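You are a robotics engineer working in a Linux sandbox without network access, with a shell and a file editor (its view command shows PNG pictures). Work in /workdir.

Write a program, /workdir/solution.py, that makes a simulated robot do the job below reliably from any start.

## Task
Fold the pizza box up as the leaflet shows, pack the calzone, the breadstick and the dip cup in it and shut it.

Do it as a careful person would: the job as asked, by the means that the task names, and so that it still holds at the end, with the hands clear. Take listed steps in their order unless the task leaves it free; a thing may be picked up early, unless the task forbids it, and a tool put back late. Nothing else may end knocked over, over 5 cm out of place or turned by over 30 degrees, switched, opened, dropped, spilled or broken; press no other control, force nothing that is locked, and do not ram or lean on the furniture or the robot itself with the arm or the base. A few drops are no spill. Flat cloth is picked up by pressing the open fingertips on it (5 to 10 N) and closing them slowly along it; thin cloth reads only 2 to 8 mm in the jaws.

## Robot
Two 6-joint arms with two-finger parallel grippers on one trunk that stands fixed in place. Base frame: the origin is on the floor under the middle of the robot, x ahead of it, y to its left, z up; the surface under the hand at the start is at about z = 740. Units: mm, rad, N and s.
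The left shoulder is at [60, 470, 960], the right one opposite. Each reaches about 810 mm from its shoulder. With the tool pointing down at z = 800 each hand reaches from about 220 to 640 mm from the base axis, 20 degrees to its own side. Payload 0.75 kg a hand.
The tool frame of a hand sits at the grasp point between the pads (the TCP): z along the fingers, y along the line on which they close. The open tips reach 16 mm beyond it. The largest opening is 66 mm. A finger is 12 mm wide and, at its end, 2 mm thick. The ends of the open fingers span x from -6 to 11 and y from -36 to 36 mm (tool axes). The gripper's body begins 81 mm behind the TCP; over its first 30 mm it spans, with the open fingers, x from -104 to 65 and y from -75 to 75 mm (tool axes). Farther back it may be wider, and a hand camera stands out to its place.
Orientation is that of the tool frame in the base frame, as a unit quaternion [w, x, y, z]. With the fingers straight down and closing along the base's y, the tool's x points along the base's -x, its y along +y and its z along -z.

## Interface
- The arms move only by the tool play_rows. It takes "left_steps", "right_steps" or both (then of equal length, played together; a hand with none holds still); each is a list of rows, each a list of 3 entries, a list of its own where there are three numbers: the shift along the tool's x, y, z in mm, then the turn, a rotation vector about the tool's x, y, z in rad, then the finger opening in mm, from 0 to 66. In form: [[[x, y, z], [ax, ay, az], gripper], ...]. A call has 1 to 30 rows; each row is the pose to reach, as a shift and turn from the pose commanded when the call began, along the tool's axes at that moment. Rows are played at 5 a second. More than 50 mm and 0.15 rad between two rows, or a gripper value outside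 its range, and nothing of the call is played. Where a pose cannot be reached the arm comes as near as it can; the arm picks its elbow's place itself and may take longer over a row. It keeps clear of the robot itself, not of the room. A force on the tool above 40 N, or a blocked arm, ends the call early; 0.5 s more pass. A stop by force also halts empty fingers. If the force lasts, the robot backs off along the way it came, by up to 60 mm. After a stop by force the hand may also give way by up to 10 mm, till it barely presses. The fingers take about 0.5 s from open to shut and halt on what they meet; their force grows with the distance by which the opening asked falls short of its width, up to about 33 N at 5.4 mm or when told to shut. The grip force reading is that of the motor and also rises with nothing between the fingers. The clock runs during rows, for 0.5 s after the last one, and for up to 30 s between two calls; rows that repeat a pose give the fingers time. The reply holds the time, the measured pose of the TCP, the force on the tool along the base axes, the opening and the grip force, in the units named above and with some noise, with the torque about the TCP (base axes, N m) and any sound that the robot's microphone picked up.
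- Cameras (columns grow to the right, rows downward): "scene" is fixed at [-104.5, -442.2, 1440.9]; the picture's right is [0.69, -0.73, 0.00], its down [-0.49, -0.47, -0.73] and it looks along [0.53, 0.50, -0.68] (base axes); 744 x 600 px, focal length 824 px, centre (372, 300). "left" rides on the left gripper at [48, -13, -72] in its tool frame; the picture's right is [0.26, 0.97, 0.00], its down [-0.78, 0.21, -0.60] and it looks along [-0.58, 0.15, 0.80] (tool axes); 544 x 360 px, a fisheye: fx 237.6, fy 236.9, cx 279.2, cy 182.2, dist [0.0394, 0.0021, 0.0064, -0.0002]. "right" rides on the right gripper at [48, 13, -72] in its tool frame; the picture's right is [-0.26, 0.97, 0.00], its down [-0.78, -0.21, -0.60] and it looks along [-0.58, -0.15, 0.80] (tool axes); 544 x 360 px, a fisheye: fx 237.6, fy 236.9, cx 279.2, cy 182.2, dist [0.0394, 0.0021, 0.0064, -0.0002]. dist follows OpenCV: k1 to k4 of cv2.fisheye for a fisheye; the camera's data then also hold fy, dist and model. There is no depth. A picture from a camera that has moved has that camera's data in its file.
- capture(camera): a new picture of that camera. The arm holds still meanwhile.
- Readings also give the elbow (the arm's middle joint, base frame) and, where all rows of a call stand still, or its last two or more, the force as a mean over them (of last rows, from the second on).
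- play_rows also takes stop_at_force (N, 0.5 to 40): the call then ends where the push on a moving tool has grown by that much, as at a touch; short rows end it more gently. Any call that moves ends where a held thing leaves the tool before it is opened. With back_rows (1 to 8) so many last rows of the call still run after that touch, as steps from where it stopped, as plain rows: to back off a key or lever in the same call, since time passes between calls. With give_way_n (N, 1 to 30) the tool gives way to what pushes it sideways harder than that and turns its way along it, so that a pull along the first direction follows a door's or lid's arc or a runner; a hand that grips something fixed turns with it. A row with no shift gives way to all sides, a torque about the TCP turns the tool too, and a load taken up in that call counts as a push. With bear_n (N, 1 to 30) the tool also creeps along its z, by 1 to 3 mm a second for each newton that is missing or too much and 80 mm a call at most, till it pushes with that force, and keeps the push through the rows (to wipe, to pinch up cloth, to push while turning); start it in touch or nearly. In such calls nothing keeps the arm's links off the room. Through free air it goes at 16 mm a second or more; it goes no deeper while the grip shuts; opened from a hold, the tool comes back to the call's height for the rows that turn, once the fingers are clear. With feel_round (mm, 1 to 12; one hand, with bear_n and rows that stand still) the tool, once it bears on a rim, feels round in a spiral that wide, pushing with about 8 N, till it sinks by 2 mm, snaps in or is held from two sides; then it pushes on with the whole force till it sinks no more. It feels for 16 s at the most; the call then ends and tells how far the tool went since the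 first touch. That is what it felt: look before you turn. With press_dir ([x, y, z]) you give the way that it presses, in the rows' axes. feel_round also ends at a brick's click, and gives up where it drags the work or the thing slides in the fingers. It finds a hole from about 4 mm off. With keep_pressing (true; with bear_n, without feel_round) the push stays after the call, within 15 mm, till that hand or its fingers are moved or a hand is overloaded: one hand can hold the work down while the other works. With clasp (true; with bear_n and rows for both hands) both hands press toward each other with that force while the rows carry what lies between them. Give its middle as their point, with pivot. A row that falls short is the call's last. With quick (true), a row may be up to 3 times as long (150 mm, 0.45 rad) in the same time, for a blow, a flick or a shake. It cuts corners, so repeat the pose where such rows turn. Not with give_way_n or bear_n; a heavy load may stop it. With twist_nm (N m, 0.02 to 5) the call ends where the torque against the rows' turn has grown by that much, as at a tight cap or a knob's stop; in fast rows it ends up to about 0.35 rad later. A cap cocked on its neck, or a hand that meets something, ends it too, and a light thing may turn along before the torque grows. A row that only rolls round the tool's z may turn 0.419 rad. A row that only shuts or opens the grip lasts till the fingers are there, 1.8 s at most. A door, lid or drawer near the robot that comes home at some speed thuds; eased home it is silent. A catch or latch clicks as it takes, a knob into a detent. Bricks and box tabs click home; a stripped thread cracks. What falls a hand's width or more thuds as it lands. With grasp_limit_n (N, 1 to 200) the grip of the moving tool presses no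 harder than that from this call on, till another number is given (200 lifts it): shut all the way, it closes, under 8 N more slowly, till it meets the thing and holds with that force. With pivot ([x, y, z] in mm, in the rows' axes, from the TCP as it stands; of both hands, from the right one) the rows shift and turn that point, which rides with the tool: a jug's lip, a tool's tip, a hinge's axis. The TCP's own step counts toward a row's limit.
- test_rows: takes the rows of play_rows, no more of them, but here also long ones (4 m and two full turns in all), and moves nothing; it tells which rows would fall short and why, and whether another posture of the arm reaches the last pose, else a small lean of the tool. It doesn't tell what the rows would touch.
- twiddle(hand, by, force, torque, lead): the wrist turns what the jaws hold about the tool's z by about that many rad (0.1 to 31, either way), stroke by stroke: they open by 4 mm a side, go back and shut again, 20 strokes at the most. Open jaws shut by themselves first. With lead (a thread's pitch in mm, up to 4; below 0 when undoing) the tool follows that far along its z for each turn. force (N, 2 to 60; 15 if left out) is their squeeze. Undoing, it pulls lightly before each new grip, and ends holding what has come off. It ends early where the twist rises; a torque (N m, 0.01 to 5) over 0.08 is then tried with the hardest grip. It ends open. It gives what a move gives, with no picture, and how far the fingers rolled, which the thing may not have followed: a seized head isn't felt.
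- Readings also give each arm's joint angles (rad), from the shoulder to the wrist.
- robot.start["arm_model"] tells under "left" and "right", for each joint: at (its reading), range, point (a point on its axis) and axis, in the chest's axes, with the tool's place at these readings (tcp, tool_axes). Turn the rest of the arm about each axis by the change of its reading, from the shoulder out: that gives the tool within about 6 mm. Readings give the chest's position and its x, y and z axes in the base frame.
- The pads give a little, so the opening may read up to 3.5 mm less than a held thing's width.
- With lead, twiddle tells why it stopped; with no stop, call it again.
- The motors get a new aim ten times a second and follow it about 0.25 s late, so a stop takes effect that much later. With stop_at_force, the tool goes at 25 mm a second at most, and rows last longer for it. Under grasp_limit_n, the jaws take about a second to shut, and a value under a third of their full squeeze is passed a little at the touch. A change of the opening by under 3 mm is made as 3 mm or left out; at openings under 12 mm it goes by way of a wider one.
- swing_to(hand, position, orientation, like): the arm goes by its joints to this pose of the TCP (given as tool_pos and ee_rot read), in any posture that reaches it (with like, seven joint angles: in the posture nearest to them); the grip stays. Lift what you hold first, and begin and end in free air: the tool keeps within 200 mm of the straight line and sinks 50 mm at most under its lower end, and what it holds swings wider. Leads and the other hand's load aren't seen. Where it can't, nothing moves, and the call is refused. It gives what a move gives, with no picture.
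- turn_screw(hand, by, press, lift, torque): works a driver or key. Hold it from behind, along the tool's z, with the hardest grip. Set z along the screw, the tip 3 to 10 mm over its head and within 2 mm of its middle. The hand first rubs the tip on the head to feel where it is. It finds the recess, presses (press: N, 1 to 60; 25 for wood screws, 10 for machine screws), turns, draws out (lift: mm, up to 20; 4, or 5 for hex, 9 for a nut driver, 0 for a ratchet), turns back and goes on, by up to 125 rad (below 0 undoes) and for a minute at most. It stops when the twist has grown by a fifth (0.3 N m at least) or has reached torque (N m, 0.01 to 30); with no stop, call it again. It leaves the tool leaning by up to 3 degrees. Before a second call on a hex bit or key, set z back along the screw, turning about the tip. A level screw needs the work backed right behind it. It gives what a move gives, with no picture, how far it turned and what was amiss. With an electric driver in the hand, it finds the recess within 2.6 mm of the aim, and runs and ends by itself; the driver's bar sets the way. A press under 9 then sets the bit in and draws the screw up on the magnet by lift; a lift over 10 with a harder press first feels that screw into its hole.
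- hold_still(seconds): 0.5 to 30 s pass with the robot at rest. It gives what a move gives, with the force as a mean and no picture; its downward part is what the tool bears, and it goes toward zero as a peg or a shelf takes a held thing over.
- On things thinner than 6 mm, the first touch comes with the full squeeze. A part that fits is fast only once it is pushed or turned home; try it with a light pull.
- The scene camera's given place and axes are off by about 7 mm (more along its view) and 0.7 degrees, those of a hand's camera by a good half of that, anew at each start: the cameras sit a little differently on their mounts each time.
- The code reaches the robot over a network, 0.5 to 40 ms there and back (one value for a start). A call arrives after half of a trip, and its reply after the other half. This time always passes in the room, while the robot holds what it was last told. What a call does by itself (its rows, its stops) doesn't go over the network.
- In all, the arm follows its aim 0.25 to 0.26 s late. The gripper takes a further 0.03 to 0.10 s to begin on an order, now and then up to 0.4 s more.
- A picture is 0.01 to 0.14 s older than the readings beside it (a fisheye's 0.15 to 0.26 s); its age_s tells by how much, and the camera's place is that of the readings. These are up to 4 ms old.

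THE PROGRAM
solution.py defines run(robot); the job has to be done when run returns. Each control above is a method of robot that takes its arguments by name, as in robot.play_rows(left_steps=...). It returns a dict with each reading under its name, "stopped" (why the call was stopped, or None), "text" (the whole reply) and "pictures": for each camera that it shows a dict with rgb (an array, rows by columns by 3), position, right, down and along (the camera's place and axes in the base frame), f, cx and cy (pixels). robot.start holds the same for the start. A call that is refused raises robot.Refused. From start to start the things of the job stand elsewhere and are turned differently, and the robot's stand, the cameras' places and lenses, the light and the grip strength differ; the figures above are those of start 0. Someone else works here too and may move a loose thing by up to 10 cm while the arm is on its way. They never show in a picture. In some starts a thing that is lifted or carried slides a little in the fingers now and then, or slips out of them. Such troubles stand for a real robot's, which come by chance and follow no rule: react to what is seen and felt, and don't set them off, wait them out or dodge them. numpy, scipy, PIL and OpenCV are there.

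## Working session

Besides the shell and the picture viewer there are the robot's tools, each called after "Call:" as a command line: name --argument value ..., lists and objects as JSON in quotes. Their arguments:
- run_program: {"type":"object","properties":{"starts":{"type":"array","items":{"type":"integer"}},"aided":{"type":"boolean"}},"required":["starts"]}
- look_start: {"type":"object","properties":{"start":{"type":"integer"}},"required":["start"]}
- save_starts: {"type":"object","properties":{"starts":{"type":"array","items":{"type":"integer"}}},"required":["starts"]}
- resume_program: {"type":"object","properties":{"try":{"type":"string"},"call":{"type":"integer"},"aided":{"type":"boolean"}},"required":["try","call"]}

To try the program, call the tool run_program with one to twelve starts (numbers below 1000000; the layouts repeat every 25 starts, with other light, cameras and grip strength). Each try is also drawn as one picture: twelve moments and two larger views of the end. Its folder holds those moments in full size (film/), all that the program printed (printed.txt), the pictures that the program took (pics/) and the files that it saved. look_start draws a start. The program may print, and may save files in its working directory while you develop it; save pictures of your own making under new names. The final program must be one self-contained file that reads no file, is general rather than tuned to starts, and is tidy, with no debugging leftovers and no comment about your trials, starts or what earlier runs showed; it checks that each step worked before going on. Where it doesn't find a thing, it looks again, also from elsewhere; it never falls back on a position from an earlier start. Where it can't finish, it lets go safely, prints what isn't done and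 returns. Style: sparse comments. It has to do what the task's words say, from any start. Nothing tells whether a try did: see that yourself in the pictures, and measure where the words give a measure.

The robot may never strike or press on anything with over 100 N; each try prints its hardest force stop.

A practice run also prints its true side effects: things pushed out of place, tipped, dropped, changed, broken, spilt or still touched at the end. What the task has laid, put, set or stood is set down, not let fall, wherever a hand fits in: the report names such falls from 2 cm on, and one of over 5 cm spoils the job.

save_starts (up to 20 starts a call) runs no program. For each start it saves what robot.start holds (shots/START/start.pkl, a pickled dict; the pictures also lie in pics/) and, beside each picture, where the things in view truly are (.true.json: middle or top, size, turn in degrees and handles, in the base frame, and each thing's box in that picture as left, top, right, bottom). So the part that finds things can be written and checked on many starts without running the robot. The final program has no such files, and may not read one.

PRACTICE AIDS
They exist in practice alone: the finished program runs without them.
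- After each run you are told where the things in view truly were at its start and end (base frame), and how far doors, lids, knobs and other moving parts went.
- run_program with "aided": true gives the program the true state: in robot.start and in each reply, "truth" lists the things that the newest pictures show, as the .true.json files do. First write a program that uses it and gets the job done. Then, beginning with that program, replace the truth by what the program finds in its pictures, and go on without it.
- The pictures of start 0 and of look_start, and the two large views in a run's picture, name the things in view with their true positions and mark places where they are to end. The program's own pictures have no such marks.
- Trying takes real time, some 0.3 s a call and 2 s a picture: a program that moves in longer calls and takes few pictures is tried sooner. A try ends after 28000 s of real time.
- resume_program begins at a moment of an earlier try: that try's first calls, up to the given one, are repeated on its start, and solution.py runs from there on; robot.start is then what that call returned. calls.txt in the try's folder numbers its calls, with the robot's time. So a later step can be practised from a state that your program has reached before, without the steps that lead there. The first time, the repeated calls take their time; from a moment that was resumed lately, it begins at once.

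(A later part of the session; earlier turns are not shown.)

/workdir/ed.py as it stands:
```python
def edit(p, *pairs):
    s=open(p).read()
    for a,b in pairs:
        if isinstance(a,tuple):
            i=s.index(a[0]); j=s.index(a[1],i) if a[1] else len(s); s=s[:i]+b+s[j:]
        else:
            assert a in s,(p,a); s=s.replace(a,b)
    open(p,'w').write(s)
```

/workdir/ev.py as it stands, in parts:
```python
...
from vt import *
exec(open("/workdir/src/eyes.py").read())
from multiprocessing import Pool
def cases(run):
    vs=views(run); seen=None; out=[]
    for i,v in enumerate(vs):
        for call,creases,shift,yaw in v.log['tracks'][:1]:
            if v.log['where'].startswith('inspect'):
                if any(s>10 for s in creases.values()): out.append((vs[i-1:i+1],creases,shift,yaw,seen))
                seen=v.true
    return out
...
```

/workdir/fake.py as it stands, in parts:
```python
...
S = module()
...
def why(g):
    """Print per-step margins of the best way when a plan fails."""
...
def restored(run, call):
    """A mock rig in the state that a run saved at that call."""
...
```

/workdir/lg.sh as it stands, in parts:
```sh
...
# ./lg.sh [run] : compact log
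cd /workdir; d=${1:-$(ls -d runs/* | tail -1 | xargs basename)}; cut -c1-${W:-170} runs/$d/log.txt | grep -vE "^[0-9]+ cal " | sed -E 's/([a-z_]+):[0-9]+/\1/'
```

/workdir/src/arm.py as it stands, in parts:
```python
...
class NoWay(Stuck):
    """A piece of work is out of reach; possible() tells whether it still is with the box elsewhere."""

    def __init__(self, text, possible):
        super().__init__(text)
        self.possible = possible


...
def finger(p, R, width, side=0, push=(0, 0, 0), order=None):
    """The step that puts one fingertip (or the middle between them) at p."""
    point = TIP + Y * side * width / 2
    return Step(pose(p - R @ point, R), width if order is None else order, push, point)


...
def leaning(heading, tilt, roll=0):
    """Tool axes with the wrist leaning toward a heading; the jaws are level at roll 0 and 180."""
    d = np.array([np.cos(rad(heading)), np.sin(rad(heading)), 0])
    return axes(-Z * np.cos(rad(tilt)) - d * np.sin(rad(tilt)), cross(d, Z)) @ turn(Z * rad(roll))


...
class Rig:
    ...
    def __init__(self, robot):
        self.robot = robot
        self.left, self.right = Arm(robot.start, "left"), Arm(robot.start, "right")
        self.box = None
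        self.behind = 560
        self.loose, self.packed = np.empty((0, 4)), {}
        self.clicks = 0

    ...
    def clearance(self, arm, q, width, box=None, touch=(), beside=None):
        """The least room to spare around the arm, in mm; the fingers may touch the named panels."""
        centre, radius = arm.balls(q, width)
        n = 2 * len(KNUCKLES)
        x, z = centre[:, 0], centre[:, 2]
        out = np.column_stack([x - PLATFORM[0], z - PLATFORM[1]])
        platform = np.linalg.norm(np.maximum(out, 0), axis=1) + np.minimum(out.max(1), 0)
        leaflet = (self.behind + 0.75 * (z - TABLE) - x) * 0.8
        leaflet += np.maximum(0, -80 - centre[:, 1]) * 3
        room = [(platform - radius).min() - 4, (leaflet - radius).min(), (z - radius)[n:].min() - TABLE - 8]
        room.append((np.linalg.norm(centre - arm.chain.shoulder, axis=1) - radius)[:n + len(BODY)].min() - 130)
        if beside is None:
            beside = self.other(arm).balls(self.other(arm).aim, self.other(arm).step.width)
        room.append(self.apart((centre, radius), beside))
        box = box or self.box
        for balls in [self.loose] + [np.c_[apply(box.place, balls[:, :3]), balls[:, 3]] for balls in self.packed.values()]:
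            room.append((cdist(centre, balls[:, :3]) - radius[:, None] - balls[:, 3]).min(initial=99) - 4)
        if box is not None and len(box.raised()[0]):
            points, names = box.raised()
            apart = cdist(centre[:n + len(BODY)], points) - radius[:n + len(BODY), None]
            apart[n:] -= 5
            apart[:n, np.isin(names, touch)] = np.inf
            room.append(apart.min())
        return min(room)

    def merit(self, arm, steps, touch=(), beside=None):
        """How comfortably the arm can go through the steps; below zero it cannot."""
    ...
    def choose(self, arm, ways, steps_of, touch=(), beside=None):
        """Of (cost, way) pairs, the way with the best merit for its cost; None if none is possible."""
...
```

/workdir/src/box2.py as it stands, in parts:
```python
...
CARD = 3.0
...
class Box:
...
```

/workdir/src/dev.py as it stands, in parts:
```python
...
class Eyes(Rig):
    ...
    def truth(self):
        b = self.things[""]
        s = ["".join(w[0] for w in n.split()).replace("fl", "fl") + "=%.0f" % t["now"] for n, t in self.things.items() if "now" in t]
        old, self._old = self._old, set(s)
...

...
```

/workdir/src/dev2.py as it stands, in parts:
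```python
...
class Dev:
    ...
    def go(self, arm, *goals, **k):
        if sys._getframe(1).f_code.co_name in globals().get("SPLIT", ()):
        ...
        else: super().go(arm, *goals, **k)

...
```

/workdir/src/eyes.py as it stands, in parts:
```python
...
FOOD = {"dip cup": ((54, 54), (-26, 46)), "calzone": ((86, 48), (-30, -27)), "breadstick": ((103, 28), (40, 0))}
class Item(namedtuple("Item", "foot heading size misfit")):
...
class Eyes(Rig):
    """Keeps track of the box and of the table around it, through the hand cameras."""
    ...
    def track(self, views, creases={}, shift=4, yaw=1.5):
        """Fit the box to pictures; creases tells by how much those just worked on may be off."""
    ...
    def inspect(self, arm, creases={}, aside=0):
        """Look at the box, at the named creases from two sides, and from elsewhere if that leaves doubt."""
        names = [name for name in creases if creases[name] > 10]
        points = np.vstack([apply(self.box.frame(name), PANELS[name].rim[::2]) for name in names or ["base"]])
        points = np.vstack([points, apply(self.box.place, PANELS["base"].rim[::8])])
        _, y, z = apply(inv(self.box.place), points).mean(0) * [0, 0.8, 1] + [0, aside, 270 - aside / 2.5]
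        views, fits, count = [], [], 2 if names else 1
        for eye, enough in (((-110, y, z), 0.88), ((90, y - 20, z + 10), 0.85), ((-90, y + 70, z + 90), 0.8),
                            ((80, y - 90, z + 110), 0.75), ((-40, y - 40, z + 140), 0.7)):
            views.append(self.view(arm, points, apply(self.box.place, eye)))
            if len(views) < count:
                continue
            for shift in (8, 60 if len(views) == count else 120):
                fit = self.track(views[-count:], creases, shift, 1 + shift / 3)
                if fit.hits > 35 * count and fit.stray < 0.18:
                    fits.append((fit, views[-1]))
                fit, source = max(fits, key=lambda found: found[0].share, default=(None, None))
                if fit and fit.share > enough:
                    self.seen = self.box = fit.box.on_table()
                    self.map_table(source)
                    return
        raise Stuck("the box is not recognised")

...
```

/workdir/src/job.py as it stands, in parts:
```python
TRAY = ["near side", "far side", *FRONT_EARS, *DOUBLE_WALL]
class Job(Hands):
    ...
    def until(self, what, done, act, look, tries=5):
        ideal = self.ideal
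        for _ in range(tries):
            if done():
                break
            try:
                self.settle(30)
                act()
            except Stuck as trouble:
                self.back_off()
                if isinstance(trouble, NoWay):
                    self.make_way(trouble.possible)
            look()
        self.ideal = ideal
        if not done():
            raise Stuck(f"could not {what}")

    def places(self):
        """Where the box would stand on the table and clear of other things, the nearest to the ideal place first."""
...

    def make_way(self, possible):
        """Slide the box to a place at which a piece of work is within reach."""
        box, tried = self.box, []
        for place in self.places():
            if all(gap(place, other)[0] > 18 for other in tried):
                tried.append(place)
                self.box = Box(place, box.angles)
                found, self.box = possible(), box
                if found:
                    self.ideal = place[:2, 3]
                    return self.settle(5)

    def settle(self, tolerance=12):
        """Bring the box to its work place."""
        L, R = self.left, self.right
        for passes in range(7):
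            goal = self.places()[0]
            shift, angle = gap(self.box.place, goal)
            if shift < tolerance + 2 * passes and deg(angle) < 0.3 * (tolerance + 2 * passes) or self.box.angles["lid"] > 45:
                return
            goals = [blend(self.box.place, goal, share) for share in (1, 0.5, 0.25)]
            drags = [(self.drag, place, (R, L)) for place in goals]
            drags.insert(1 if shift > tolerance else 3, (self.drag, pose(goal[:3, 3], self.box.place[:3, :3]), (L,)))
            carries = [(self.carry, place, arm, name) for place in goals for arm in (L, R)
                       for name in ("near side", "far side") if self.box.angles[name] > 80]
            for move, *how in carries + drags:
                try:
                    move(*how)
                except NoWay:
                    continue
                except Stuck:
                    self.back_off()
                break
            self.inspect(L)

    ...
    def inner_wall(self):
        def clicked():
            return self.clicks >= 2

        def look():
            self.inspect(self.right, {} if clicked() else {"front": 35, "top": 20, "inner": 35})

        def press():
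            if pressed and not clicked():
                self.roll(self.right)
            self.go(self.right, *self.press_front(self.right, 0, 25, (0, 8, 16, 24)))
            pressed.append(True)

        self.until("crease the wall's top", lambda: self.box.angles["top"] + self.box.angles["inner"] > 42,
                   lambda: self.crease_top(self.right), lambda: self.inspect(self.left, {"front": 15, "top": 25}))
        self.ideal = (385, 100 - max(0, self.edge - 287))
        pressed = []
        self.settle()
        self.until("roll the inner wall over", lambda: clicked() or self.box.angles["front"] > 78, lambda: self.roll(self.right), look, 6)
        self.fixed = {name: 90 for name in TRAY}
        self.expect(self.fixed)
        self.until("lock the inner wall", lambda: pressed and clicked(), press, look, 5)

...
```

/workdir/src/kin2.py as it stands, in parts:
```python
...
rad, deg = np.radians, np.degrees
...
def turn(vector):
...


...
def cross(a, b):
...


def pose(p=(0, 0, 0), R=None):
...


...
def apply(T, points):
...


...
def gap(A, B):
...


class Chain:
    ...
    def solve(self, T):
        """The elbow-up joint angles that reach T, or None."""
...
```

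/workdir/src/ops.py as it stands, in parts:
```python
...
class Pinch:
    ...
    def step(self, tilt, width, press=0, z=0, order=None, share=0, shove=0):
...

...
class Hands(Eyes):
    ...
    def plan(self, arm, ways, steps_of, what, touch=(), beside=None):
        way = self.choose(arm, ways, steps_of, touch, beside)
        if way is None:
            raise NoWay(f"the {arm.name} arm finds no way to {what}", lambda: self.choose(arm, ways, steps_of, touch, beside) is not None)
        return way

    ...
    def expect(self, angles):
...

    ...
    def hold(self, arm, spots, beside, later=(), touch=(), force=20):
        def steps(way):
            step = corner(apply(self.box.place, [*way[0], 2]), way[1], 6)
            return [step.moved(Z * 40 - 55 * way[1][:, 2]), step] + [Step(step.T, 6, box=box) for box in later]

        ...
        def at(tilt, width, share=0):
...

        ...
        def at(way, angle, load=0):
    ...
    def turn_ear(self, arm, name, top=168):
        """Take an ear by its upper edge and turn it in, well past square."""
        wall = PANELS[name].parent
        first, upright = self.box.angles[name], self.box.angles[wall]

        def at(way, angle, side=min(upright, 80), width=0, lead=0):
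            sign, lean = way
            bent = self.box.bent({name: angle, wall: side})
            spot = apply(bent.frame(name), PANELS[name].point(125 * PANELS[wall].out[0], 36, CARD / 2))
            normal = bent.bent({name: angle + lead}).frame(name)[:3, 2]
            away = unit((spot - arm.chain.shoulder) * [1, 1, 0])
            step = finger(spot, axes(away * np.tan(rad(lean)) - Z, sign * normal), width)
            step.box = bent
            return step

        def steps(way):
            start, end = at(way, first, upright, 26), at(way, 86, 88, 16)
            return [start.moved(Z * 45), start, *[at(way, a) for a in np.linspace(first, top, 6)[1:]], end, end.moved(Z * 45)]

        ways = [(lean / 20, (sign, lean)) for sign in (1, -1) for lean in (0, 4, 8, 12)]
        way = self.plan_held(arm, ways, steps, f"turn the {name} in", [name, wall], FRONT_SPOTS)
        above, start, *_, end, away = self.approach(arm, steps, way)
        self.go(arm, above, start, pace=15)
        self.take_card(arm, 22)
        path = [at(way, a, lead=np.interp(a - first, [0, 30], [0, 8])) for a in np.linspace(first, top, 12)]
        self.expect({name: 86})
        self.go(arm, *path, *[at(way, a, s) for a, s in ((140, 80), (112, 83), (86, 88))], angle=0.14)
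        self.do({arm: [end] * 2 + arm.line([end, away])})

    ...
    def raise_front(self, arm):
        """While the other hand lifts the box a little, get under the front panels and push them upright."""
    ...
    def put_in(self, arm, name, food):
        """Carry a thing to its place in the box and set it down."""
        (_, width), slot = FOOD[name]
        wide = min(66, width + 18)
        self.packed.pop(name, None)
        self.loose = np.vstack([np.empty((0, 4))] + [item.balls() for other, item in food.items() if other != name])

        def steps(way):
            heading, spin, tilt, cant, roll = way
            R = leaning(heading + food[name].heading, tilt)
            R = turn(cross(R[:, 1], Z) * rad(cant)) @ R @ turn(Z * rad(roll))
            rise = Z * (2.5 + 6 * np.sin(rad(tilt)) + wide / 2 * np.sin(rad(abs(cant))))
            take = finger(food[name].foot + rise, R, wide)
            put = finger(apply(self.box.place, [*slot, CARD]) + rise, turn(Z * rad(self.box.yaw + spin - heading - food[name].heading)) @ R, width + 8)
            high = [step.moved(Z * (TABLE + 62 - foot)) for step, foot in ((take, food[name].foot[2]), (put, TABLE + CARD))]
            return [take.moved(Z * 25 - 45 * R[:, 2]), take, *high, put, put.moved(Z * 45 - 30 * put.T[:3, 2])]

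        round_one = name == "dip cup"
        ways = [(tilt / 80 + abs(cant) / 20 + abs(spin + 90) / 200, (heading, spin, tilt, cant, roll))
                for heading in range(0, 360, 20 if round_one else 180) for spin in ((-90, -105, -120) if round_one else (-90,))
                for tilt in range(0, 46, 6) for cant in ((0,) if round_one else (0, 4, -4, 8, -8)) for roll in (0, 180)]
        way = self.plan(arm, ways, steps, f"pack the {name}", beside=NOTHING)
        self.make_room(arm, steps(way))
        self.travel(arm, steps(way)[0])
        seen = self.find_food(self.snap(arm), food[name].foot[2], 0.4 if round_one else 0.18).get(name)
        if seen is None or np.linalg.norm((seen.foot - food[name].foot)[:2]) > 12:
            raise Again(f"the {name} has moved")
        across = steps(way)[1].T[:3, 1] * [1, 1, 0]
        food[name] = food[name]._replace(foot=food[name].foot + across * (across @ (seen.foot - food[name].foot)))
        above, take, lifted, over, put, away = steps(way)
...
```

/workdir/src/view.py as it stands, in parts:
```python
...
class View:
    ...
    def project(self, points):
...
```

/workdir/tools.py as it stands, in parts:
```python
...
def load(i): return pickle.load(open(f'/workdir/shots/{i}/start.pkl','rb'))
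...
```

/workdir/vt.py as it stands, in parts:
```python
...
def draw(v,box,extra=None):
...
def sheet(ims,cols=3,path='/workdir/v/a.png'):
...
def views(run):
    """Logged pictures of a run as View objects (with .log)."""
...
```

```bash
cd /workdir && cat > t1.py <<'P'
from ev import *
ims=[]
for run,call in (('088_start47',192),('088_start39',216)):
  for vs,creases,shift,yaw,seen in cases(run):
    v=vs[-1]
    if abs(v.log['call']-call)>1: continue
    e=Eyes.__new__(Eyes); e.box=v.box; e.seen=seen; e.fixed=v.log['fixed']
    f=e.track(vs,creases,shift,yaw); print(run,f.box.angles['near front ear'],v.true.angles['near front ear'],v.box.angles['near front ear'])
    for w in vs:
        ims.append(draw(w,f.box)); ims.append(np.dstack([(np.clip(w.vote,0,1)*255),(np.clip(w.vote,0,1)*255),np.clip(-w.vote,0,1)*120]).astype(np.uint8))
sheet(ims,4)
P
python3 t1.py
```

```text
088_start47 62.27767740425661 84.1 86
088_start39 59.81666619940236 83.5 86
```

View /workdir/v/a.png

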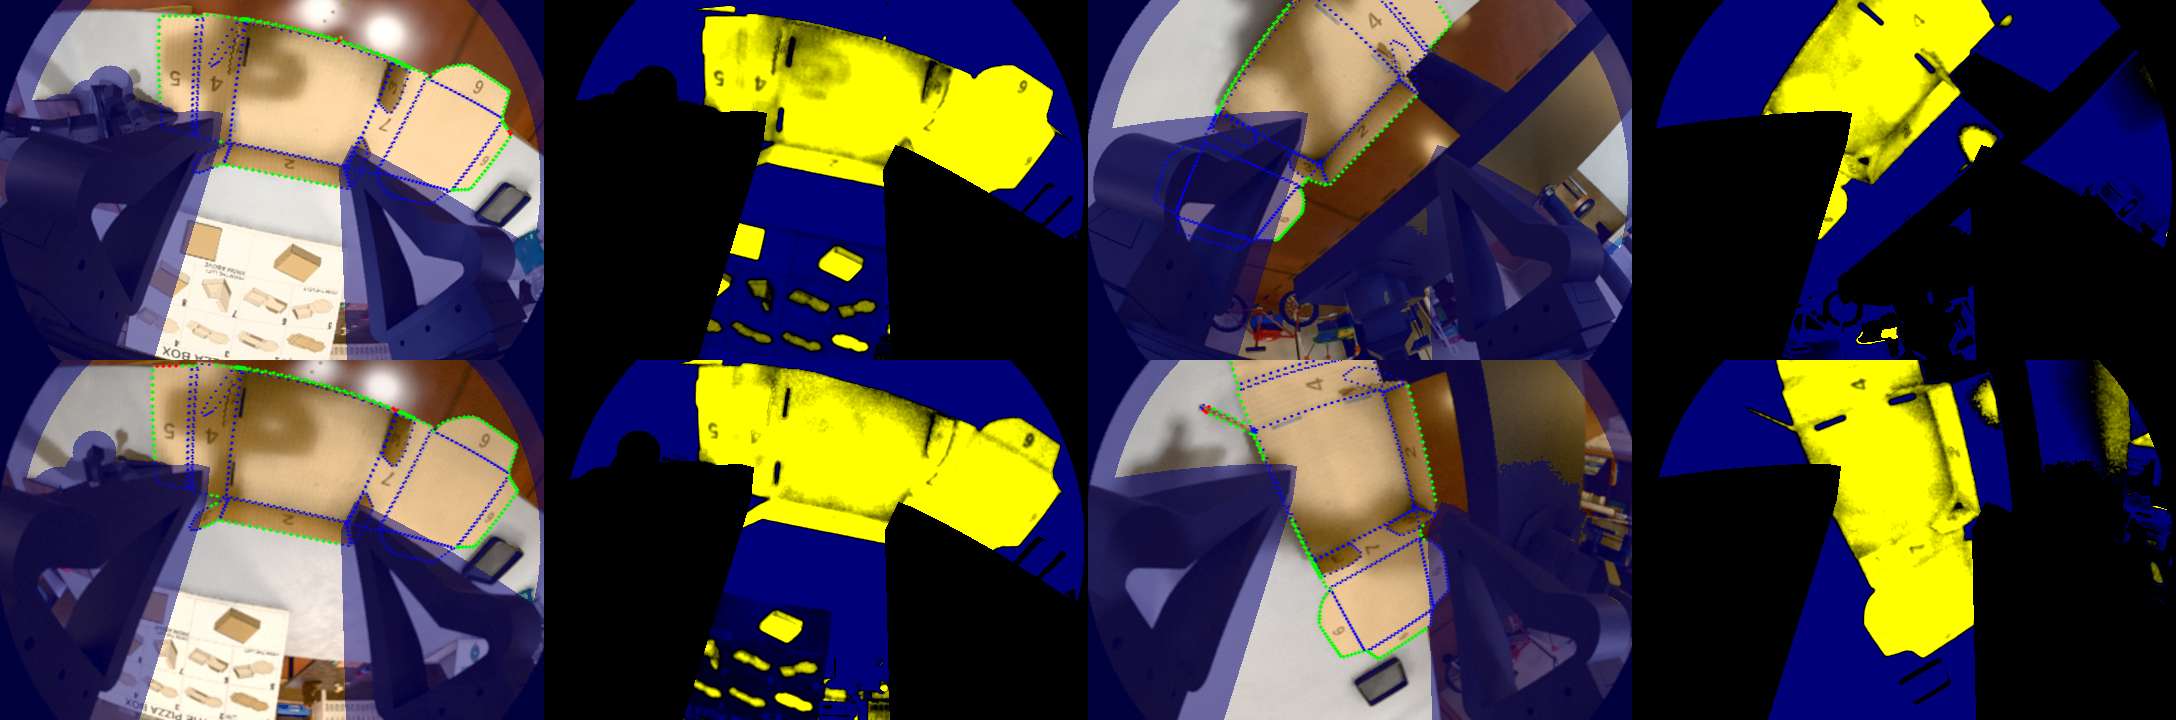

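```bash
cd /workdir && python3 - <<'P'
from ed import edit
edit('src/ops.py',("""        self.expect({name: 86})
        self.go(arm, *path, *[at(way, a, s) for a, s in ((140, 80), (112, 83), (86, 88))], angle=0.14)
""","""        self.expect({name: 85})
        self.go(arm, *path, *[at(way, a, s) for a, s in ((140, 80), (112, 83), (86, 88))], angle=0.14)
        if arm.width > 0.8:
            self.fixed[name] = 85
"""))
edit('src/job.py',("self.fixed = {name: 90 for name in TRAY}","self.fixed |= {name: 90 for name in TRAY}"))
edit('src/eyes.py',("names = [name for name in creases if creases[name] > 10]","names = [name for name in creases if creases[name] > 10 and name not in self.fixed]"))
P
cat fake.py; grep -E "^==|^!!|^####" runs/088_start23/log.txt | sed -n '14,34p' | cut -c1-100
```

```text
"""Kinematic stand-in for the robot, for checking plans offline."""
import pickle, importlib.util, numpy as np, os
from scipy.spatial.transform import Rotation
def module():
    import types; m = types.ModuleType("sol")
    exec("\n".join(open(f"/workdir/src/{f}.py").read() for f in "kin2 box2 arm view eyes ops job".split()), m.__dict__); return m
class Fake:
    class Refused(Exception): pass
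    def __init__(self, S, i=0):
        self.S = S; self.start = pickle.load(open(f"/workdir/shots/{i}/start.pkl", "rb")); self.start.pop("truth", None)
        self.state = {k: v for k, v in self.start.items() if k.startswith(("left_", "right_"))}
        self.chain = {h: S.Chain(self.start["arm_model"][h], np.array(self.start["chest position"])) for h in ("left", "right")}
        self.T = {}; self.calls = 0; self.rows = 0
        for h in self.chain:
            w, x, y, z = self.state[h + "_ee_rot"]; self.T[h] = S.pose(self.state[h + "_tool_pos"], Rotation.from_quat([x, y, z, w]).as_matrix())
    def put(self, h, T, width=None):
        self.T[h] = T; q = self.chain[h].solve(T); x, y, z, w = Rotation.from_matrix(T[:3, :3]).as_quat()
        if q is None: print("UNREACHABLE", h, T[:3, 3]); return
        j = np.zeros(7); j[self.chain[h].used] = q
        self.state |= {h + "_tool_pos": T[:3, 3].tolist(), h + "_ee_rot": [w, x, y, z], h + "_joint angles": j.tolist()}
        if width is not None: self.state[h + "_width"] = width
    def reply(self):
        self.calls += 1
        return self.state | {"stopped": None, "text": "", "pictures": {}}
    def play_rows(self, left_steps=None, right_steps=None, **k):
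        for h, rows in (("left", left_steps), ("right", right_steps)):
            if rows:
                s, t, w = rows[-1]; self.put(h, self.T[h] @ self.S.pose(s, self.S.turn(t)), w)
        self.rows += len(left_steps or right_steps)
        return self.reply()
    def swing_to(self, hand, position, orientation, like=None):
        w, x, y, z = orientation; self.put(hand, self.S.pose(position, Rotation.from_quat([x, y, z, w]).as_matrix())); return self.reply()
S = module()
class G(S.Job):
    verbose = True
    def glance(self, arm): pass
    def inspect(self, arm, creases={}, aside=0): pass
    def take_card(self, arm, force): self.grip(arm, 2)
    def plan(self, arm, ways, steps_of, what, touch=(), beside=None):
        way = super().plan(arm, ways, steps_of, what, touch, beside)
        m = self.merit(arm, steps_of(way), touch, beside); self.least = min(self.least, (m, what))
        R = steps_of(way)[1].T[:3, :3]
        if self.verbose: print(f"   {arm.name[0]} {what}: merit {m:.2f} tilt {np.degrees(np.arccos(-R[2,2])):.0f}", [w for w in (way if isinstance(way, tuple) else [way]) if np.ndim(w) < 2])
        return way
def rig(place, yaw=0, angles={}, i=0, edge=None):
    g = G(Fake(S, i)); g.least = (9, "")
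    g.box = S.Box(S.pose([*place, 740], S.turn(S.Z * S.rad(yaw))), angles)
    g.edge = edge or place[0] - 160; g.behind = max(385, g.edge + 98) + 175
    for a in (g.left, g.right): g.park(a)
    return g
EARS = {n + " side": 88 for n in ("near", "far")} | {f"{n} {e} ear": 86 for n in ("near", "far") for e in ("front", "back")}
def why(g):
    """Print per-step margins of the best way when a plan fails."""
    def plan(arm, ways, steps_of, what, touch=(), beside=None):
        try: return G.plan(g, arm, ways, steps_of, what, touch, beside)
        except S.Stuck:
            rows = []
            for c, w in ways:
                r = []
                for s in steps_of(w):
                    q = arm.chain.solve(s.T)
                    r.append((-9, -99) if q is None else (round(arm.room(q) - .03, 2), round(g.clearance(arm, q, s.width, s.box, touch, beside))))
                rows.append((min(min(a / .15, b / 15) for a, b in r), w, r))
            for m, w, r in sorted(rows, key=lambda x: -x[0])[:3]:
                print("  ", what, round(m, 2), [x for x in w if np.ndim(x) < 2] if isinstance(w, tuple) else "", [(i, float(a), b) for i, (a, b) in enumerate(r) if a < 0 or b < 0])
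            raise
    g.plan = plan
def restored(run, call):
    """A mock rig in the state that a run saved at that call."""
    i = int(run.split("start")[-1]) % 25
    f = open(f"/workdir/runs/{run}/states.pkl", "rb")
    while True:
        s = pickle.load(f)
        if s["calls"] == call: break
    g = G(Fake(S, i)); g.least = (9, "")
    for k in "bare edge things loose fixed card_yellow ideal behind clicks".split(): setattr(g, k, s[k])
    g.box = S.Box(*s["box"]); g.truth = s["T"]
    for h in (g.left, g.right):
        vars(h).update({k: v for k, v in s[h.name].items() if k != "step"}); h.step = S.Step(**s[h.name]["step"])
        g.robot.put(h.name, h.command, h.width)
    return g
== fold the near front ear call 190 t 517
== fold the far front ear call 206 t 574
###### 3 the front wall call 222
== fold the front call 222 t 636
!! NoWay the right arm finds no way to raise the front wall
== carry to [375. 260.] left near side call 225
== fold the front call 237 t 671
!! NoWay the right arm finds no way to raise the front wall
== fold the front call 241 t 682
!! NoWay the right arm finds no way to raise the front wall
== fold the front call 245 t 693
!! NoWay the right arm finds no way to raise the front wall
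== fold the front call 249 t 705
!! NoWay the right arm finds no way to raise the front wall
!! withdraw could not fold the front
== carry to [385. 215.] left near side call 258
== fold the front call 266 t 751
!! NoWay the right arm finds no way to raise the front wall
== carry to [375. 260.] left near side call 266
== fold the front call 278 t 779
!! NoWay the right arm finds no way to raise the front wall
```

```bash
cd /workdir && cat > t2.py <<'P'
from fake import *
import cv2
for run,call in (('088_start23',222),('088_start23',237)):
    g=restored(run,call); why(g); print(g.box.place[:2,3].round(), round(g.box.yaw,1), g.edge, g.ideal)
    try: g.raise_front(g.right)
    except S.Stuck as e: print(e)
    pl=np.array([p[:2,3] for p in g.places()]); print(len(pl),pl.min(0),pl.max(0))
im=cv2.resize((g.bare[::-1,::-1]*200).clip(0,255).astype(np.uint8),None,fx=5,fy=5,interpolation=0); im=cv2.cvtColor(im,8)
for x,y,z,r in g.loose: cv2.circle(im,(int((752-y)/8*5+2),int((796-x)/8*5+2)),2,(0,int(np.clip((z-740)*9,0,255)),255),-1)
for n in ('calzone','breadstick','dip cup'):
    x,y,_=g.truth[n]['centre']; cv2.circle(im,(int((752-y)/8*5+2),int((796-x)/8*5+2)),5,(255,0,0),-1)
cv2.imwrite('v/a.png',im); print(g.truth['serving board'])
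P
python3 t2.py
```

```text
[376. 216.] 6.0 176.0 (385, 215)
   raise the front wall -0.8 [-30, 0, -1] [(1, 0.36, -12), (4, -0.03, 58)]
   raise the front wall -0.87 [0, 0, 1] [(1, 0.34, -13)]
   raise the front wall -0.87 [0, 0, -1] [(1, 0.26, -13)]
the right arm finds no way to raise the front wall
344 [305. 155.] [425. 335.]
[375. 259.] -0.2 176.0 [375. 260.]
   raise the front wall -0.07 [-15, 8, 1] [(1, 0.09, -1)]
   raise the front wall -0.13 [-15, 8, -1] [(1, 0.08, -2)]
   raise the front wall -0.2 [-30, 0, -1] [(0, -0.01, 51), (1, 0.22, -3)]
the right arm finds no way to raise the front wall
353 [295. 200.] [405. 380.]
{'name': 'serving board', 'centre': [389.0, -129.0, 745.0], 'size': [125.0, 280.0, 10.0], 'yaw': -93.0, 'tilt': 0, 'foot_top_z': [740.0, 750.0]}
```

View /workdir/v/a.png

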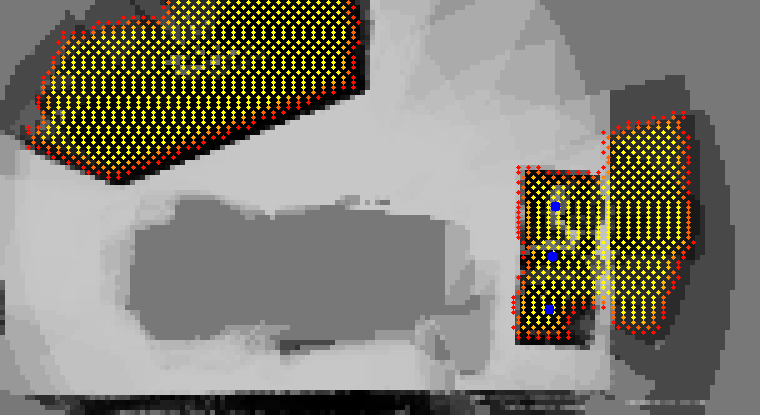

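```bash
cd /workdir && cat > t3.py <<'P'
from fake import *
import sys
class Got(Exception): pass
def grab(g,f):
    def plan(arm,ways,steps_of,what,touch=(),beside=None): g.got=(arm,ways,steps_of,touch,beside); raise Got
    g.plan=plan
    try: f()
    except Got: pass
    return g.got
def table(g,f,xs,ys,yaw=0):
    arm,ways,steps_of,touch,beside=grab(g,f); box=g.box
    print('    ',*['%5d'%y for y in ys])
    for x in xs:
        r=[]
        for y in ys:
            g.box=S.Box(S.pose([x,y,740],S.turn(S.Z*S.rad(yaw))),box.angles)
            r.append(max(g.merit(arm,steps_of(w),touch,beside) for c,w in ways))
        print(x,'',*['%5.1f'%max(m,-9) for m in r])
    g.box=box
if __name__=='__main__':
    g=restored('088_start23',237)
    for yaw in (0,-12):
        table(g,lambda:g.raise_front(g.right),(300,325,350,375,400),(230,250,270,290,310,330),yaw)
P
python3 t3.py
```

```text
       230   250   270   290   310   330
300   -0.7  -0.6   0.1  -1.0  -1.1  -1.0
325   -0.8  -0.5   0.1  -0.4  -1.0  -1.1
350   -0.9  -0.4   0.2  -0.8  -1.1  -1.0
375   -0.8  -0.3  -1.0  -1.1  -1.2  -1.0
400   -0.7  -0.3  -1.0  -1.0  -1.0  -1.0
       230   250   270   290   310   330
300   -1.0  -1.0  -1.0  -1.0  -1.5  -1.0
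325   -1.1  -1.0  -1.1  -1.1  -1.2  -1.0
350   -0.6  -0.5  -1.0  -1.0  -1.0  -1.0
375   -0.6  -0.2  -1.0  -1.0  -1.0  -1.0
400   -0.5   0.1  -1.0  -1.4  -1.0  -1.0
```

```bash
cd /workdir && cat > t4.py <<'P'
from t3 import *
g=restored('088_start23',237); arm,ways,steps_of,touch,beside=grab(g,lambda:g.raise_front(g.right))
print(arm.low.round(2),arm.high.round(2))
for x,y in ((350,290),(375,280),(400,290),(425,290)):
    g.box=S.Box(S.pose([x,y,740]),g.box.angles)
    rows=[]
    for c,w in ways:
        r=[]
        for s in steps_of(w):
            q=arm.chain.solve(s.T)
            if q is None: r.append((-9,-1,-99)); continue
            m=np.r_[q-arm.offset-arm.low,arm.high-q+arm.offset]-.03
            r.append((round(m.min(),2),int(m.argmin()),round(g.clearance(arm,q,s.width,s.box,touch,beside))))
        rows.append((min(min(a/.15,b/15) for a,_,b in r),w,r))
    for m,w,r in sorted(rows,key=lambda x:-x[0])[:3]: print(x,y,round(m,2),w,[(i,float(a),j,b) for i,(a,j,b) in enumerate(r) if a<0.03 or b<3])
P
python3 t4.py
```

```text
[-3.05 -1.82  0.3  -3.05  0.2  -3.05] [3.05 1.22 2.6  3.05 2.1  3.05]
350 290 -0.13 (-15, 28, -1) [(0, -0.02, 4, 12), (3, -0.01, 7, 35)]
350 290 -0.67 (-30, 28, 1) [(0, -0.1, 5, 42)]
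350 290 -0.73 (-30, 28, -1) [(0, 0.01, 4, 1), (1, 0.07, 4, -11), (2, 0.13, 4, -7), (4, 0.1, 4, -7)]
375 280 -0.2 (-30, 28, -1) [(0, -0.03, 4, 20)]
375 280 -0.27 (-30, 28, 1) [(0, -0.04, 4, 53)]
375 280 -0.4 (-15, 28, -1) [(0, -0.06, 4, 34), (1, 0.02, 4, 9), (3, 0.02, 7, 49)]
400 290 -60.0 (0, 0, 1) [(3, -9.0, -1, -99)]
400 290 -60.0 (0, 0, -1) [(0, 0.02, 5, 70), (1, -0.14, 5, 18), (3, -9.0, -1, -99)]
400 290 -60.0 (0, 8, 1) [(3, -9.0, -1, -99)]
425 290 -60.0 (0, 0, 1) [(3, -9.0, -1, -99)]
425 290 -60.0 (0, 0, -1) [(1, -0.08, 5, 18), (3, -9.0, -1, -99)]
425 290 -60.0 (0, 8, 1) [(3, -9.0, -1, -99)]
```

```bash
cd /workdir && cat > t5.py <<'P'
from t3 import *
def detail(g,got,n=3):
    arm,ways,steps_of,touch,beside=got; rows=[]
    for c,w in ways:
        r=[]
        for s in steps_of(w):
            q=arm.chain.solve(s.T)
            if q is None: r.append((-9,-1,-99)); continue
            m=np.r_[q-arm.offset-arm.low,arm.high-q+arm.offset]-.03
            r.append((round(m.min(),2),int(m.argmin()),round(g.clearance(arm,q,s.width,s.box,touch,beside))))
        rows.append((min(min(a/.15,b/15) for a,_,b in r),w,r))
    for m,w,r in sorted(rows,key=lambda x:-x[0])[:n]: print('  ',round(m,2),[x for x in w if np.ndim(x)<2],[(i,float(a),j,b) for i,(a,j,b) in enumerate(r) if a<0.03 or b<3])
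def food_of(g):
    return {n:S.Item(np.r_[g.truth[n]['centre'][:2],g.truth[n]['foot_top_z'][0]],g.truth[n]['yaw'],np.array(S.FOOD[n][0]),0) for n in S.FOOD}
if __name__=='__main__':
    g=restored('088_start21',692); food=food_of(g)
    detail(g,grab(g,lambda:g.put_in(g.right,'calzone',food)),4)
    print(g.behind,g.edge)
P
grep -n "pack the calzone call" runs/088_start21/log.txt | head -1; python3 t5.py
```

```text
573:== pack the calzone call 693 t 1913Traceback (most recent call last):
  File "/workdir/t5.py", line 16, in <module>
    g=restored('088_start21',692); food=food_of(g)
  File "/workdir/fake.py", line 73, in restored
    s = pickle.load(f)
EOFError: Ran out of input
```

```bash
cd /workdir && sed -i 's/692/693/' t5.py && python3 t5.py
```

```text
   -1.33 [180, -90, 12, -8, 0] [(1, -0.03, 7, -20), (2, 0.01, 7, 11), (4, 0.1, 7, -2)]
   -1.33 [180, -90, 18, -8, 0] [(1, 0.03, 7, -20), (4, 0.19, 7, -2)]
   -1.4 [180, -90, 12, -8, 180] [(1, -0.01, 7, -21), (4, 0.13, 7, -3)]
   -1.4 [180, -90, 18, -8, 180] [(1, 0.04, 7, -21), (4, 0.2, 7, -3)]
560 272.0
```

```bash
cd /workdir && python3 - <<'P'
import glob,json,numpy as np,pickle
for i in range(25):
    T={}
    for f in glob.glob(f'shots/{i}/**/*.true.json',recursive=True):
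        d=json.load(open(f)); d=d if isinstance(d,list) else d.get('things',d)
        for t in d: T[t['name']]=t
    for r in sorted(glob.glob('runs/08*_start*')):
        if int(r.split('start')[-1])%25==i:
            try:
                f=open(r+'/states.pkl','rb')
                while 1: T.update(pickle.load(f)['T'])
            except (EOFError,FileNotFoundError): pass
    l=T.get('leaflet'); b=T['serving board']
    if l:
        a=np.radians(l['yaw']); u=np.array([np.cos(a),np.sin(a)]); v=np.array([-u[1],u[0]]); c=np.array(l['centre'][:2])
        P=np.array([c+s*u*l['size'][0]/2+t*v*l['size'][1]/2 for s in(-1,1) for t in(-1,1)])
        print(i,l['size'] if i==0 else '','xmin %.0f ymin %.0f'%(P[:,0].min(),P[:,1].min()),'board',[int(x) for x in b['centre'][:2]],end=' | ')
P
```

```text
2  xmin 612 ymin -56 board [453, -251] | 3  xmin 619 ymin 97 board [440, -181] | 4  xmin 646 ymin -58 board [595, -203] | 5  xmin 582 ymin -38 board [530, -153] | 6  xmin 592 ymin 68 board [485, -134] | 7  xmin 606 ymin 1 board [360, -276] | 8  xmin 555 ymin 62 board [388, -168] | 9  xmin 540 ymin -63 board [395, -241] | 10  xmin 530 ymin 29 board [469, -158] | 11  xmin 690 ymin -153 board [522, -260] | 12  xmin 637 ymin 32 board [446, -133] | 13  xmin 579 ymin -29 board [416, -290] | 14  xmin 696 ymin -121 board [628, -264] | 15  xmin 621 ymin 49 board [471, -133] | 16  xmin 650 ymin -36 board [453, -92] | 17  xmin 573 ymin -133 board [486, -245] | 18  xmin 601 ymin -61 board [485, -264] | 19  xmin 583 ymin -38 board [471, -201] | 20  xmin 607 ymin 7 board [465, -176] | 21  xmin 712 ymin 27 board [487, -83] | 22  xmin 682 ymin -15 board [616, -189] | 23  xmin 506 ymin 166 board [389, -129] | 
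```

```bash
cd /workdir && python3 - <<'P'
from ed import edit
edit('src/arm.py',("        self.behind = 560\n","        self.behind, self.aisle = 560, -80\n"),
("np.maximum(0, -80 - centre[:, 1]) * 3","np.maximum(0, self.aisle - centre[:, 1]) * 3"),
('''possible() tells whether it still is with the box elsewhere."""

    def __init__(self, text, possible):
        super().__init__(text)
        self.possible = possible''','''ease() tells its merit with the box elsewhere."""

    def __init__(self, text, ease):
        super().__init__(text)
        self.ease = ease'''))
edit('src/ops.py',("""        way = self.choose(arm, ways, steps_of, touch, beside)
        if way is None:
            raise NoWay(f"the {arm.name} arm finds no way to {what}", lambda: self.choose(arm, ways, steps_of, touch, beside) is not None)
""","""        def ease():
            way = self.choose(arm, ways, steps_of, touch, beside)
            return -1 if way is None else self.merit(arm, steps_of(way), touch, beside)

        way = self.choose(arm, ways, steps_of, touch, beside)
        if way is None:
            raise NoWay(f"the {arm.name} arm finds no way to {what}", ease)
"""),
("""        self.packed.pop(name, None)
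""","""        self.packed.pop(name, None)
        self.aisle = max(-80, min(food[name].foot[1] + 55, 0))
"""))
edit('src/job.py',("self.make_way(trouble.possible)","self.make_way(trouble.ease)"),
(("    def make_way(","    def settle("),'''    def make_way(self, ease):
        """Slide the box to a place at which a piece of work is well within reach."""
        box, tried = self.box, []
        for place in self.places():
            if all(gap(place, other)[0] > 14 for _, other in tried):
                self.box = Box(place, box.angles)
                tried.append((ease(), place))
                if tried[-1][0] > 0.4:
                    break
        self.box = box
        merit, place = max(tried, key=lambda pair: pair[0])
        if merit >= 0:
            self.ideal = place[:2, 3]
            self.settle(5)

'''))
P
sed -n '/def make_way/,/def bend/p' src/job.py | head -20; python3 t5.py; tail -22 runs/088_start39/log.txt | cut -c1-150
```

```text
    def make_way(self, ease):
        """Slide the box to a place at which a piece of work is well within reach."""
        box, tried = self.box, []
        for place in self.places():
            if all(gap(place, other)[0] > 14 for _, other in tried):
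                self.box = Box(place, box.angles)
                tried.append((ease(), place))
                if tried[-1][0] > 0.4:
                    break
        self.box = box
        merit, place = max(tried, key=lambda pair: pair[0])
        if merit >= 0:
            self.ideal = place[:2, 3]
            self.settle(5)

    def settle(self, tolerance=12):
        """Bring the box to its work place."""
        L, R = self.left, self.right
        for passes in range(7):
            goal = self.places()[0]
   -0.0 [180, -90, 30, -4, 0] [(1, -0.0, 7, 25), (4, 0.26, 7, 0)]
   0.0 [180, -90, 30, -4, 180] [(1, 0.0, 7, 25), (4, 0.27, 7, 0)]
   0.0 [180, -90, 36, -4, 0] [(1, 0.01, 7, 25), (4, 0.23, 4, 0)]
   -0.07 [180, -90, 42, -4, 0] [(1, 0.01, 7, 25), (4, 0.17, 4, -1)]
560 272.0
!! withdraw cannot see the dip cup
650 inspect:931 l 111/115 s0 d=[9,1] 0 
654 food cal d=[5.9, -0.3, 0.0] h=-2 m0.04 bre d=[5.9, -0.2, 0.0] h=0 m0.02
656 food
658 food
660 food cal d=[6.0, 0.6, 0.0] h=-1 m0.04 bre d=[6.2, -0.2, 0.0] h=0 m0.02
662 food
664 food
667 food
669 food cal d=[6.2, -2.1, 0.0] h=-1 m0.04
!! withdraw cannot see the dip cup
673 inspect:931 l 109/113 s0 d=[9,2] 0 
677 food cal d=[5.7, 0.1, 0.0] h=-1 m0.04 bre d=[6.0, 0.3, 0.0] h=0 m0.03
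679 food
681 food
683 food cal d=[6.3, 1.0, 0.0] h=-1 m0.04 bre d=[6.4, -0.3, 0.0] h=1 m0.02
685 food
687 food
690 food
692 food cal d=[6.0, -2.5, 0.0] h=-1 m0.04
!! withdraw cannot see the dip cup
STUCK cannot see the dip cup
```

```bash
cd /workdir && awk '/== pack the calzone call/{c++} c==1||c==2||c==6' runs/088_start45/log.txt | sed '/pack the breadstick/,$d' | grep -E "plan|put_in|food|!!" | sed -E 's/([a-z_]+):[0-9]+/\1/' | cut -c1-140; grep -h "plan pack the calzone" runs/08[5-8]*/log.txt | sort | uniq -c | sort -rn | awk '{printf "%s:%s%s%s ",$1,$8,$9,$10}'; grep -c "slipped out" runs/08[5-8]*/log.txt | grep -v ":0"
```

```text
  plan pack the calzone [180, -90, 18, 8, 180]
551 food cal d=[-2.7, -7.8, 0.0] h=-2 m0.04
  552 put_in R e[0,0,1] F[-9,-3,3] w65.6/0 
  553 put_in R e[1,0,3] F[-5,-4,7] w65.6/0 
  554 put_in R e[-1,0,0] F[9,3,-6] w65.6/0 cal=[539,-218,761,67,0] bre=[466,-176,760,54,0] ser=[466,-176,745,60,0]
  555 put_in R e[-2,0,-1] F[12,4,-6] w65.6/0 
  556 put_in R e[-3,1,2] F[8,4,0] w39.6/2 cal=[537,-215,761,65,1]
  STOP put_in stopped in row 3 (right hand): the held thing left the tool; the commanded pose is now the measured one [ 1. -1. -0.] [-8. -2.
  559 put_in R e[1,0,0] F[-5,-2,1] w0.0/8 cal=[536,-214,761,64,0]
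!! Again the calzone slipped out
564 food dip d=[3.7, -2.7, 0.0] h=19 m0.12
566 food cal d=[-3.9, -6.9, 0.0] h=-2 m0.06 bre d=[-4.4, -6.4, 0.0] h=-0 m0.05
  plan pack the calzone [180, -90, 18, 8, 180]
568 food cal d=[-3.0, -7.4, 0.0] h=-2 m0.04
  569 put_in R e[1,0,0] F[-8,-3,3] w66.0/0 
  570 put_in R e[2,1,3] F[-2,-1,6] w66.0/0 
  571 put_in R e[-1,1,0] F[2,1,-5] w66.0/0 cal=[535,-214,761,64,0] bre=[465,-176,760,54,0] ser=[465,-176,745,60,0]
  572 put_in R e[-1,1,0] F[4,2,-6] w66.0/0 
  573 put_in R e[-1,2,2] F[3,0,0] w37.6/9 cal=[535,-211,760,63,2]
  STOP put_in stopped in row 3 (right hand): the held thing left the tool; the commanded pose is now the measured one [-2. -0.  0.] [4. 2. 0
  576 put_in R e[-1,0,0] F[-7,-3,1] w0.0/0 cal=[535,-210,761,61,0]
!! Again the calzone slipped out
581 food dip d=[3.3, -4.0, 0.0] h=11 m0.16
583 food cal d=[-4.0, -7.6, 0.0] h=-1 m0.04 bre d=[-3.4, -6.7, 0.0] h=-0 m0.02
  plan pack the calzone [180, -90, 12, 4, 180]
636 food cal d=[-2.5, -6.6, 0.0] h=-2 m0.05
  637 put_in R e[1,1,-1] F[-8,-4,3] w66.0/0 
  638 put_in R e[2,0,3] F[-2,0,7] w66.0/0 
  639 put_in R e[0,0,0] F[11,6,-5] w66.0/0 
  640 put_in R e[-1,-1,-1] F[11,6,-5] w66.0/0 
  641 put_in R e[-2,-1,-1] F[10,5,0] w41.8/5 cal=[530,-201,761,50,0]
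  642 put_in R e[-1,-2,0] F[-10,-15,0] w41.8/4 cal=[351,75,815,91,0]
  643 put_in R e[0,-1,1] F[1,1,2] w41.8/4 cal=[351,76,769,91,0]
  644 put_in R e[-2,-3,-3] F[-8,-14,4] w41.8/5 cal=[350,74,754,91,0]
  645 put_in R e[-1,-2,-3] F[-1,-2,3] w56.0/0 
  646 put_in R e[-1,0,-1] F[4,6,-4] w56.0/0 
649 food dip d=[2.6, -4.0, 0.0] h=17 m0.13 cal d=[2.1, -1.4, 0.0] h=-2 m0.10
651 food bre d=[-3.0, -6.6, 0.0] h=-0 m0.02
8:18,8,180] 6:18,8,180] 2:12,4,0] 1:12,4,180] 1:6,0,180] 1:6,-4,0] 1:18,4,0] 1:12,-4,0] runs/088_start45/log.txt:5
```

```bash
cd /workdir && python3 - <<'P'
from ed import edit
edit('src/ops.py',(("        def steps(way):\n            heading, spin, tilt, cant, roll = way","            high = [step.moved"),'''        def grasp(heading, tilt, cant, roll):
            R = leaning(heading, tilt)
            return turn(cross(R[:, 1], Z) * rad(cant)) @ R @ turn(Z * rad(roll))

        def steps(way):
            heading, spin, tilt, cant, rock, roll = way
            R = grasp(food[name].heading + heading, tilt, cant, roll)
            rise = 2.5 + 6 * np.sin(rad(tilt)) + wide / 2 * np.sin(rad(abs(cant)))
            take = finger(food[name].foot + Z * rise, R, wide)
            rise += (width / 2 + 4) * np.sin(rad(abs(rock)))
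            put = finger(apply(self.box.place, [*slot, CARD + rise]), grasp(self.box.yaw + spin, tilt, cant + rock, roll), width + 8)
'''),
(("        ways = [(tilt / 80 + abs(cant) / 20","        way = self.plan(arm, ways, steps, f\"pack"),'''        cants = (0,) if round_one else (0, 4, -4, 8, -8)
        ways = [(tilt / 80 + abs(cant) / 7 + abs(rock) / 30 + abs(spin + 90) / 200, (heading, spin, tilt, cant, rock, roll))
                for heading in range(0, 360, 20 if round_one else 180) for spin in ((-90, -105, -120) if round_one else (-90,))
                for tilt in range(0, 46, 6) for cant in cants for rock in cants for roll in (0, 180)]
'''))
P
sed -n '/def put_in/,/self.make_room/p' src/ops.py | tail -16 | cut -c1-150
cat > t6.py <<'P'
from ev import *
vs=[v for v in views('088_start39') if v.log['where'].startswith('seek_food')][:8]
ims=[]
for v in vs:
    p=v.project(np.array([708,-271,775.])); print(v.camera[:3,3].round(),p.round(),end='; ')
    im=v.lens['rgb'].copy(); im[v.open==0]//=2; cv2.circle(im,tuple(p.astype(int)),40,(0,255,0),1); ims.append(im)
sheet([ims[i] for i in (0,3,7)],3)
P
python3 t6.py
```

```text
            heading, spin, tilt, cant, rock, roll = way
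            R = grasp(food[name].heading + heading, tilt, cant, roll)
            rise = 2.5 + 6 * np.sin(rad(tilt)) + wide / 2 * np.sin(rad(abs(cant)))
            take = finger(food[name].foot + Z * rise, R, wide)
            rise += (width / 2 + 4) * np.sin(rad(abs(rock)))
            put = finger(apply(self.box.place, [*slot, CARD + rise]), grasp(self.box.yaw + spin, tilt, cant + rock, roll), width + 8)
            high = [step.moved(Z * (TABLE + 62 - foot)) for step, foot in ((take, food[name].foot[2]), (put, TABLE + CARD))]
            return [take.moved(Z * 25 - 45 * R[:, 2]), take, *high, put, put.moved(Z * 45 - 30 * put.T[:3, 2])]

        round_one = name == "dip cup"
        cants = (0,) if round_one else (0, 4, -4, 8, -8)
        ways = [(tilt / 80 + abs(cant) / 7 + abs(rock) / 30 + abs(spin + 90) / 200, (heading, spin, tilt, cant, rock, roll))
                for heading in range(0, 360, 20 if round_one else 180) for spin in ((-90, -105, -120) if round_one else (-90,))
                for tilt in range(0, 46, 6) for cant in cants for rock in cants for roll in (0, 180)]
        way = self.plan(arm, ways, steps, f"pack the {name}", beside=NOTHING)
        self.make_room(arm, steps(way))
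[ 591. -242. 1009.] [409. 103.]; [ 381.   96. 1008.] [407. 279.]; [ 395. -200. 1010.] [523. 143.]; [ 595. -200. 1008.] [402. 142.]; [ 395.    1. 1009.] [483. 257.]; [ 563.  -34. 1009.] [496. 191.]; [ 396. -329. 1011.] [514. -42.]; [ 596. -330. 1010.] [376. -19.]; 
```

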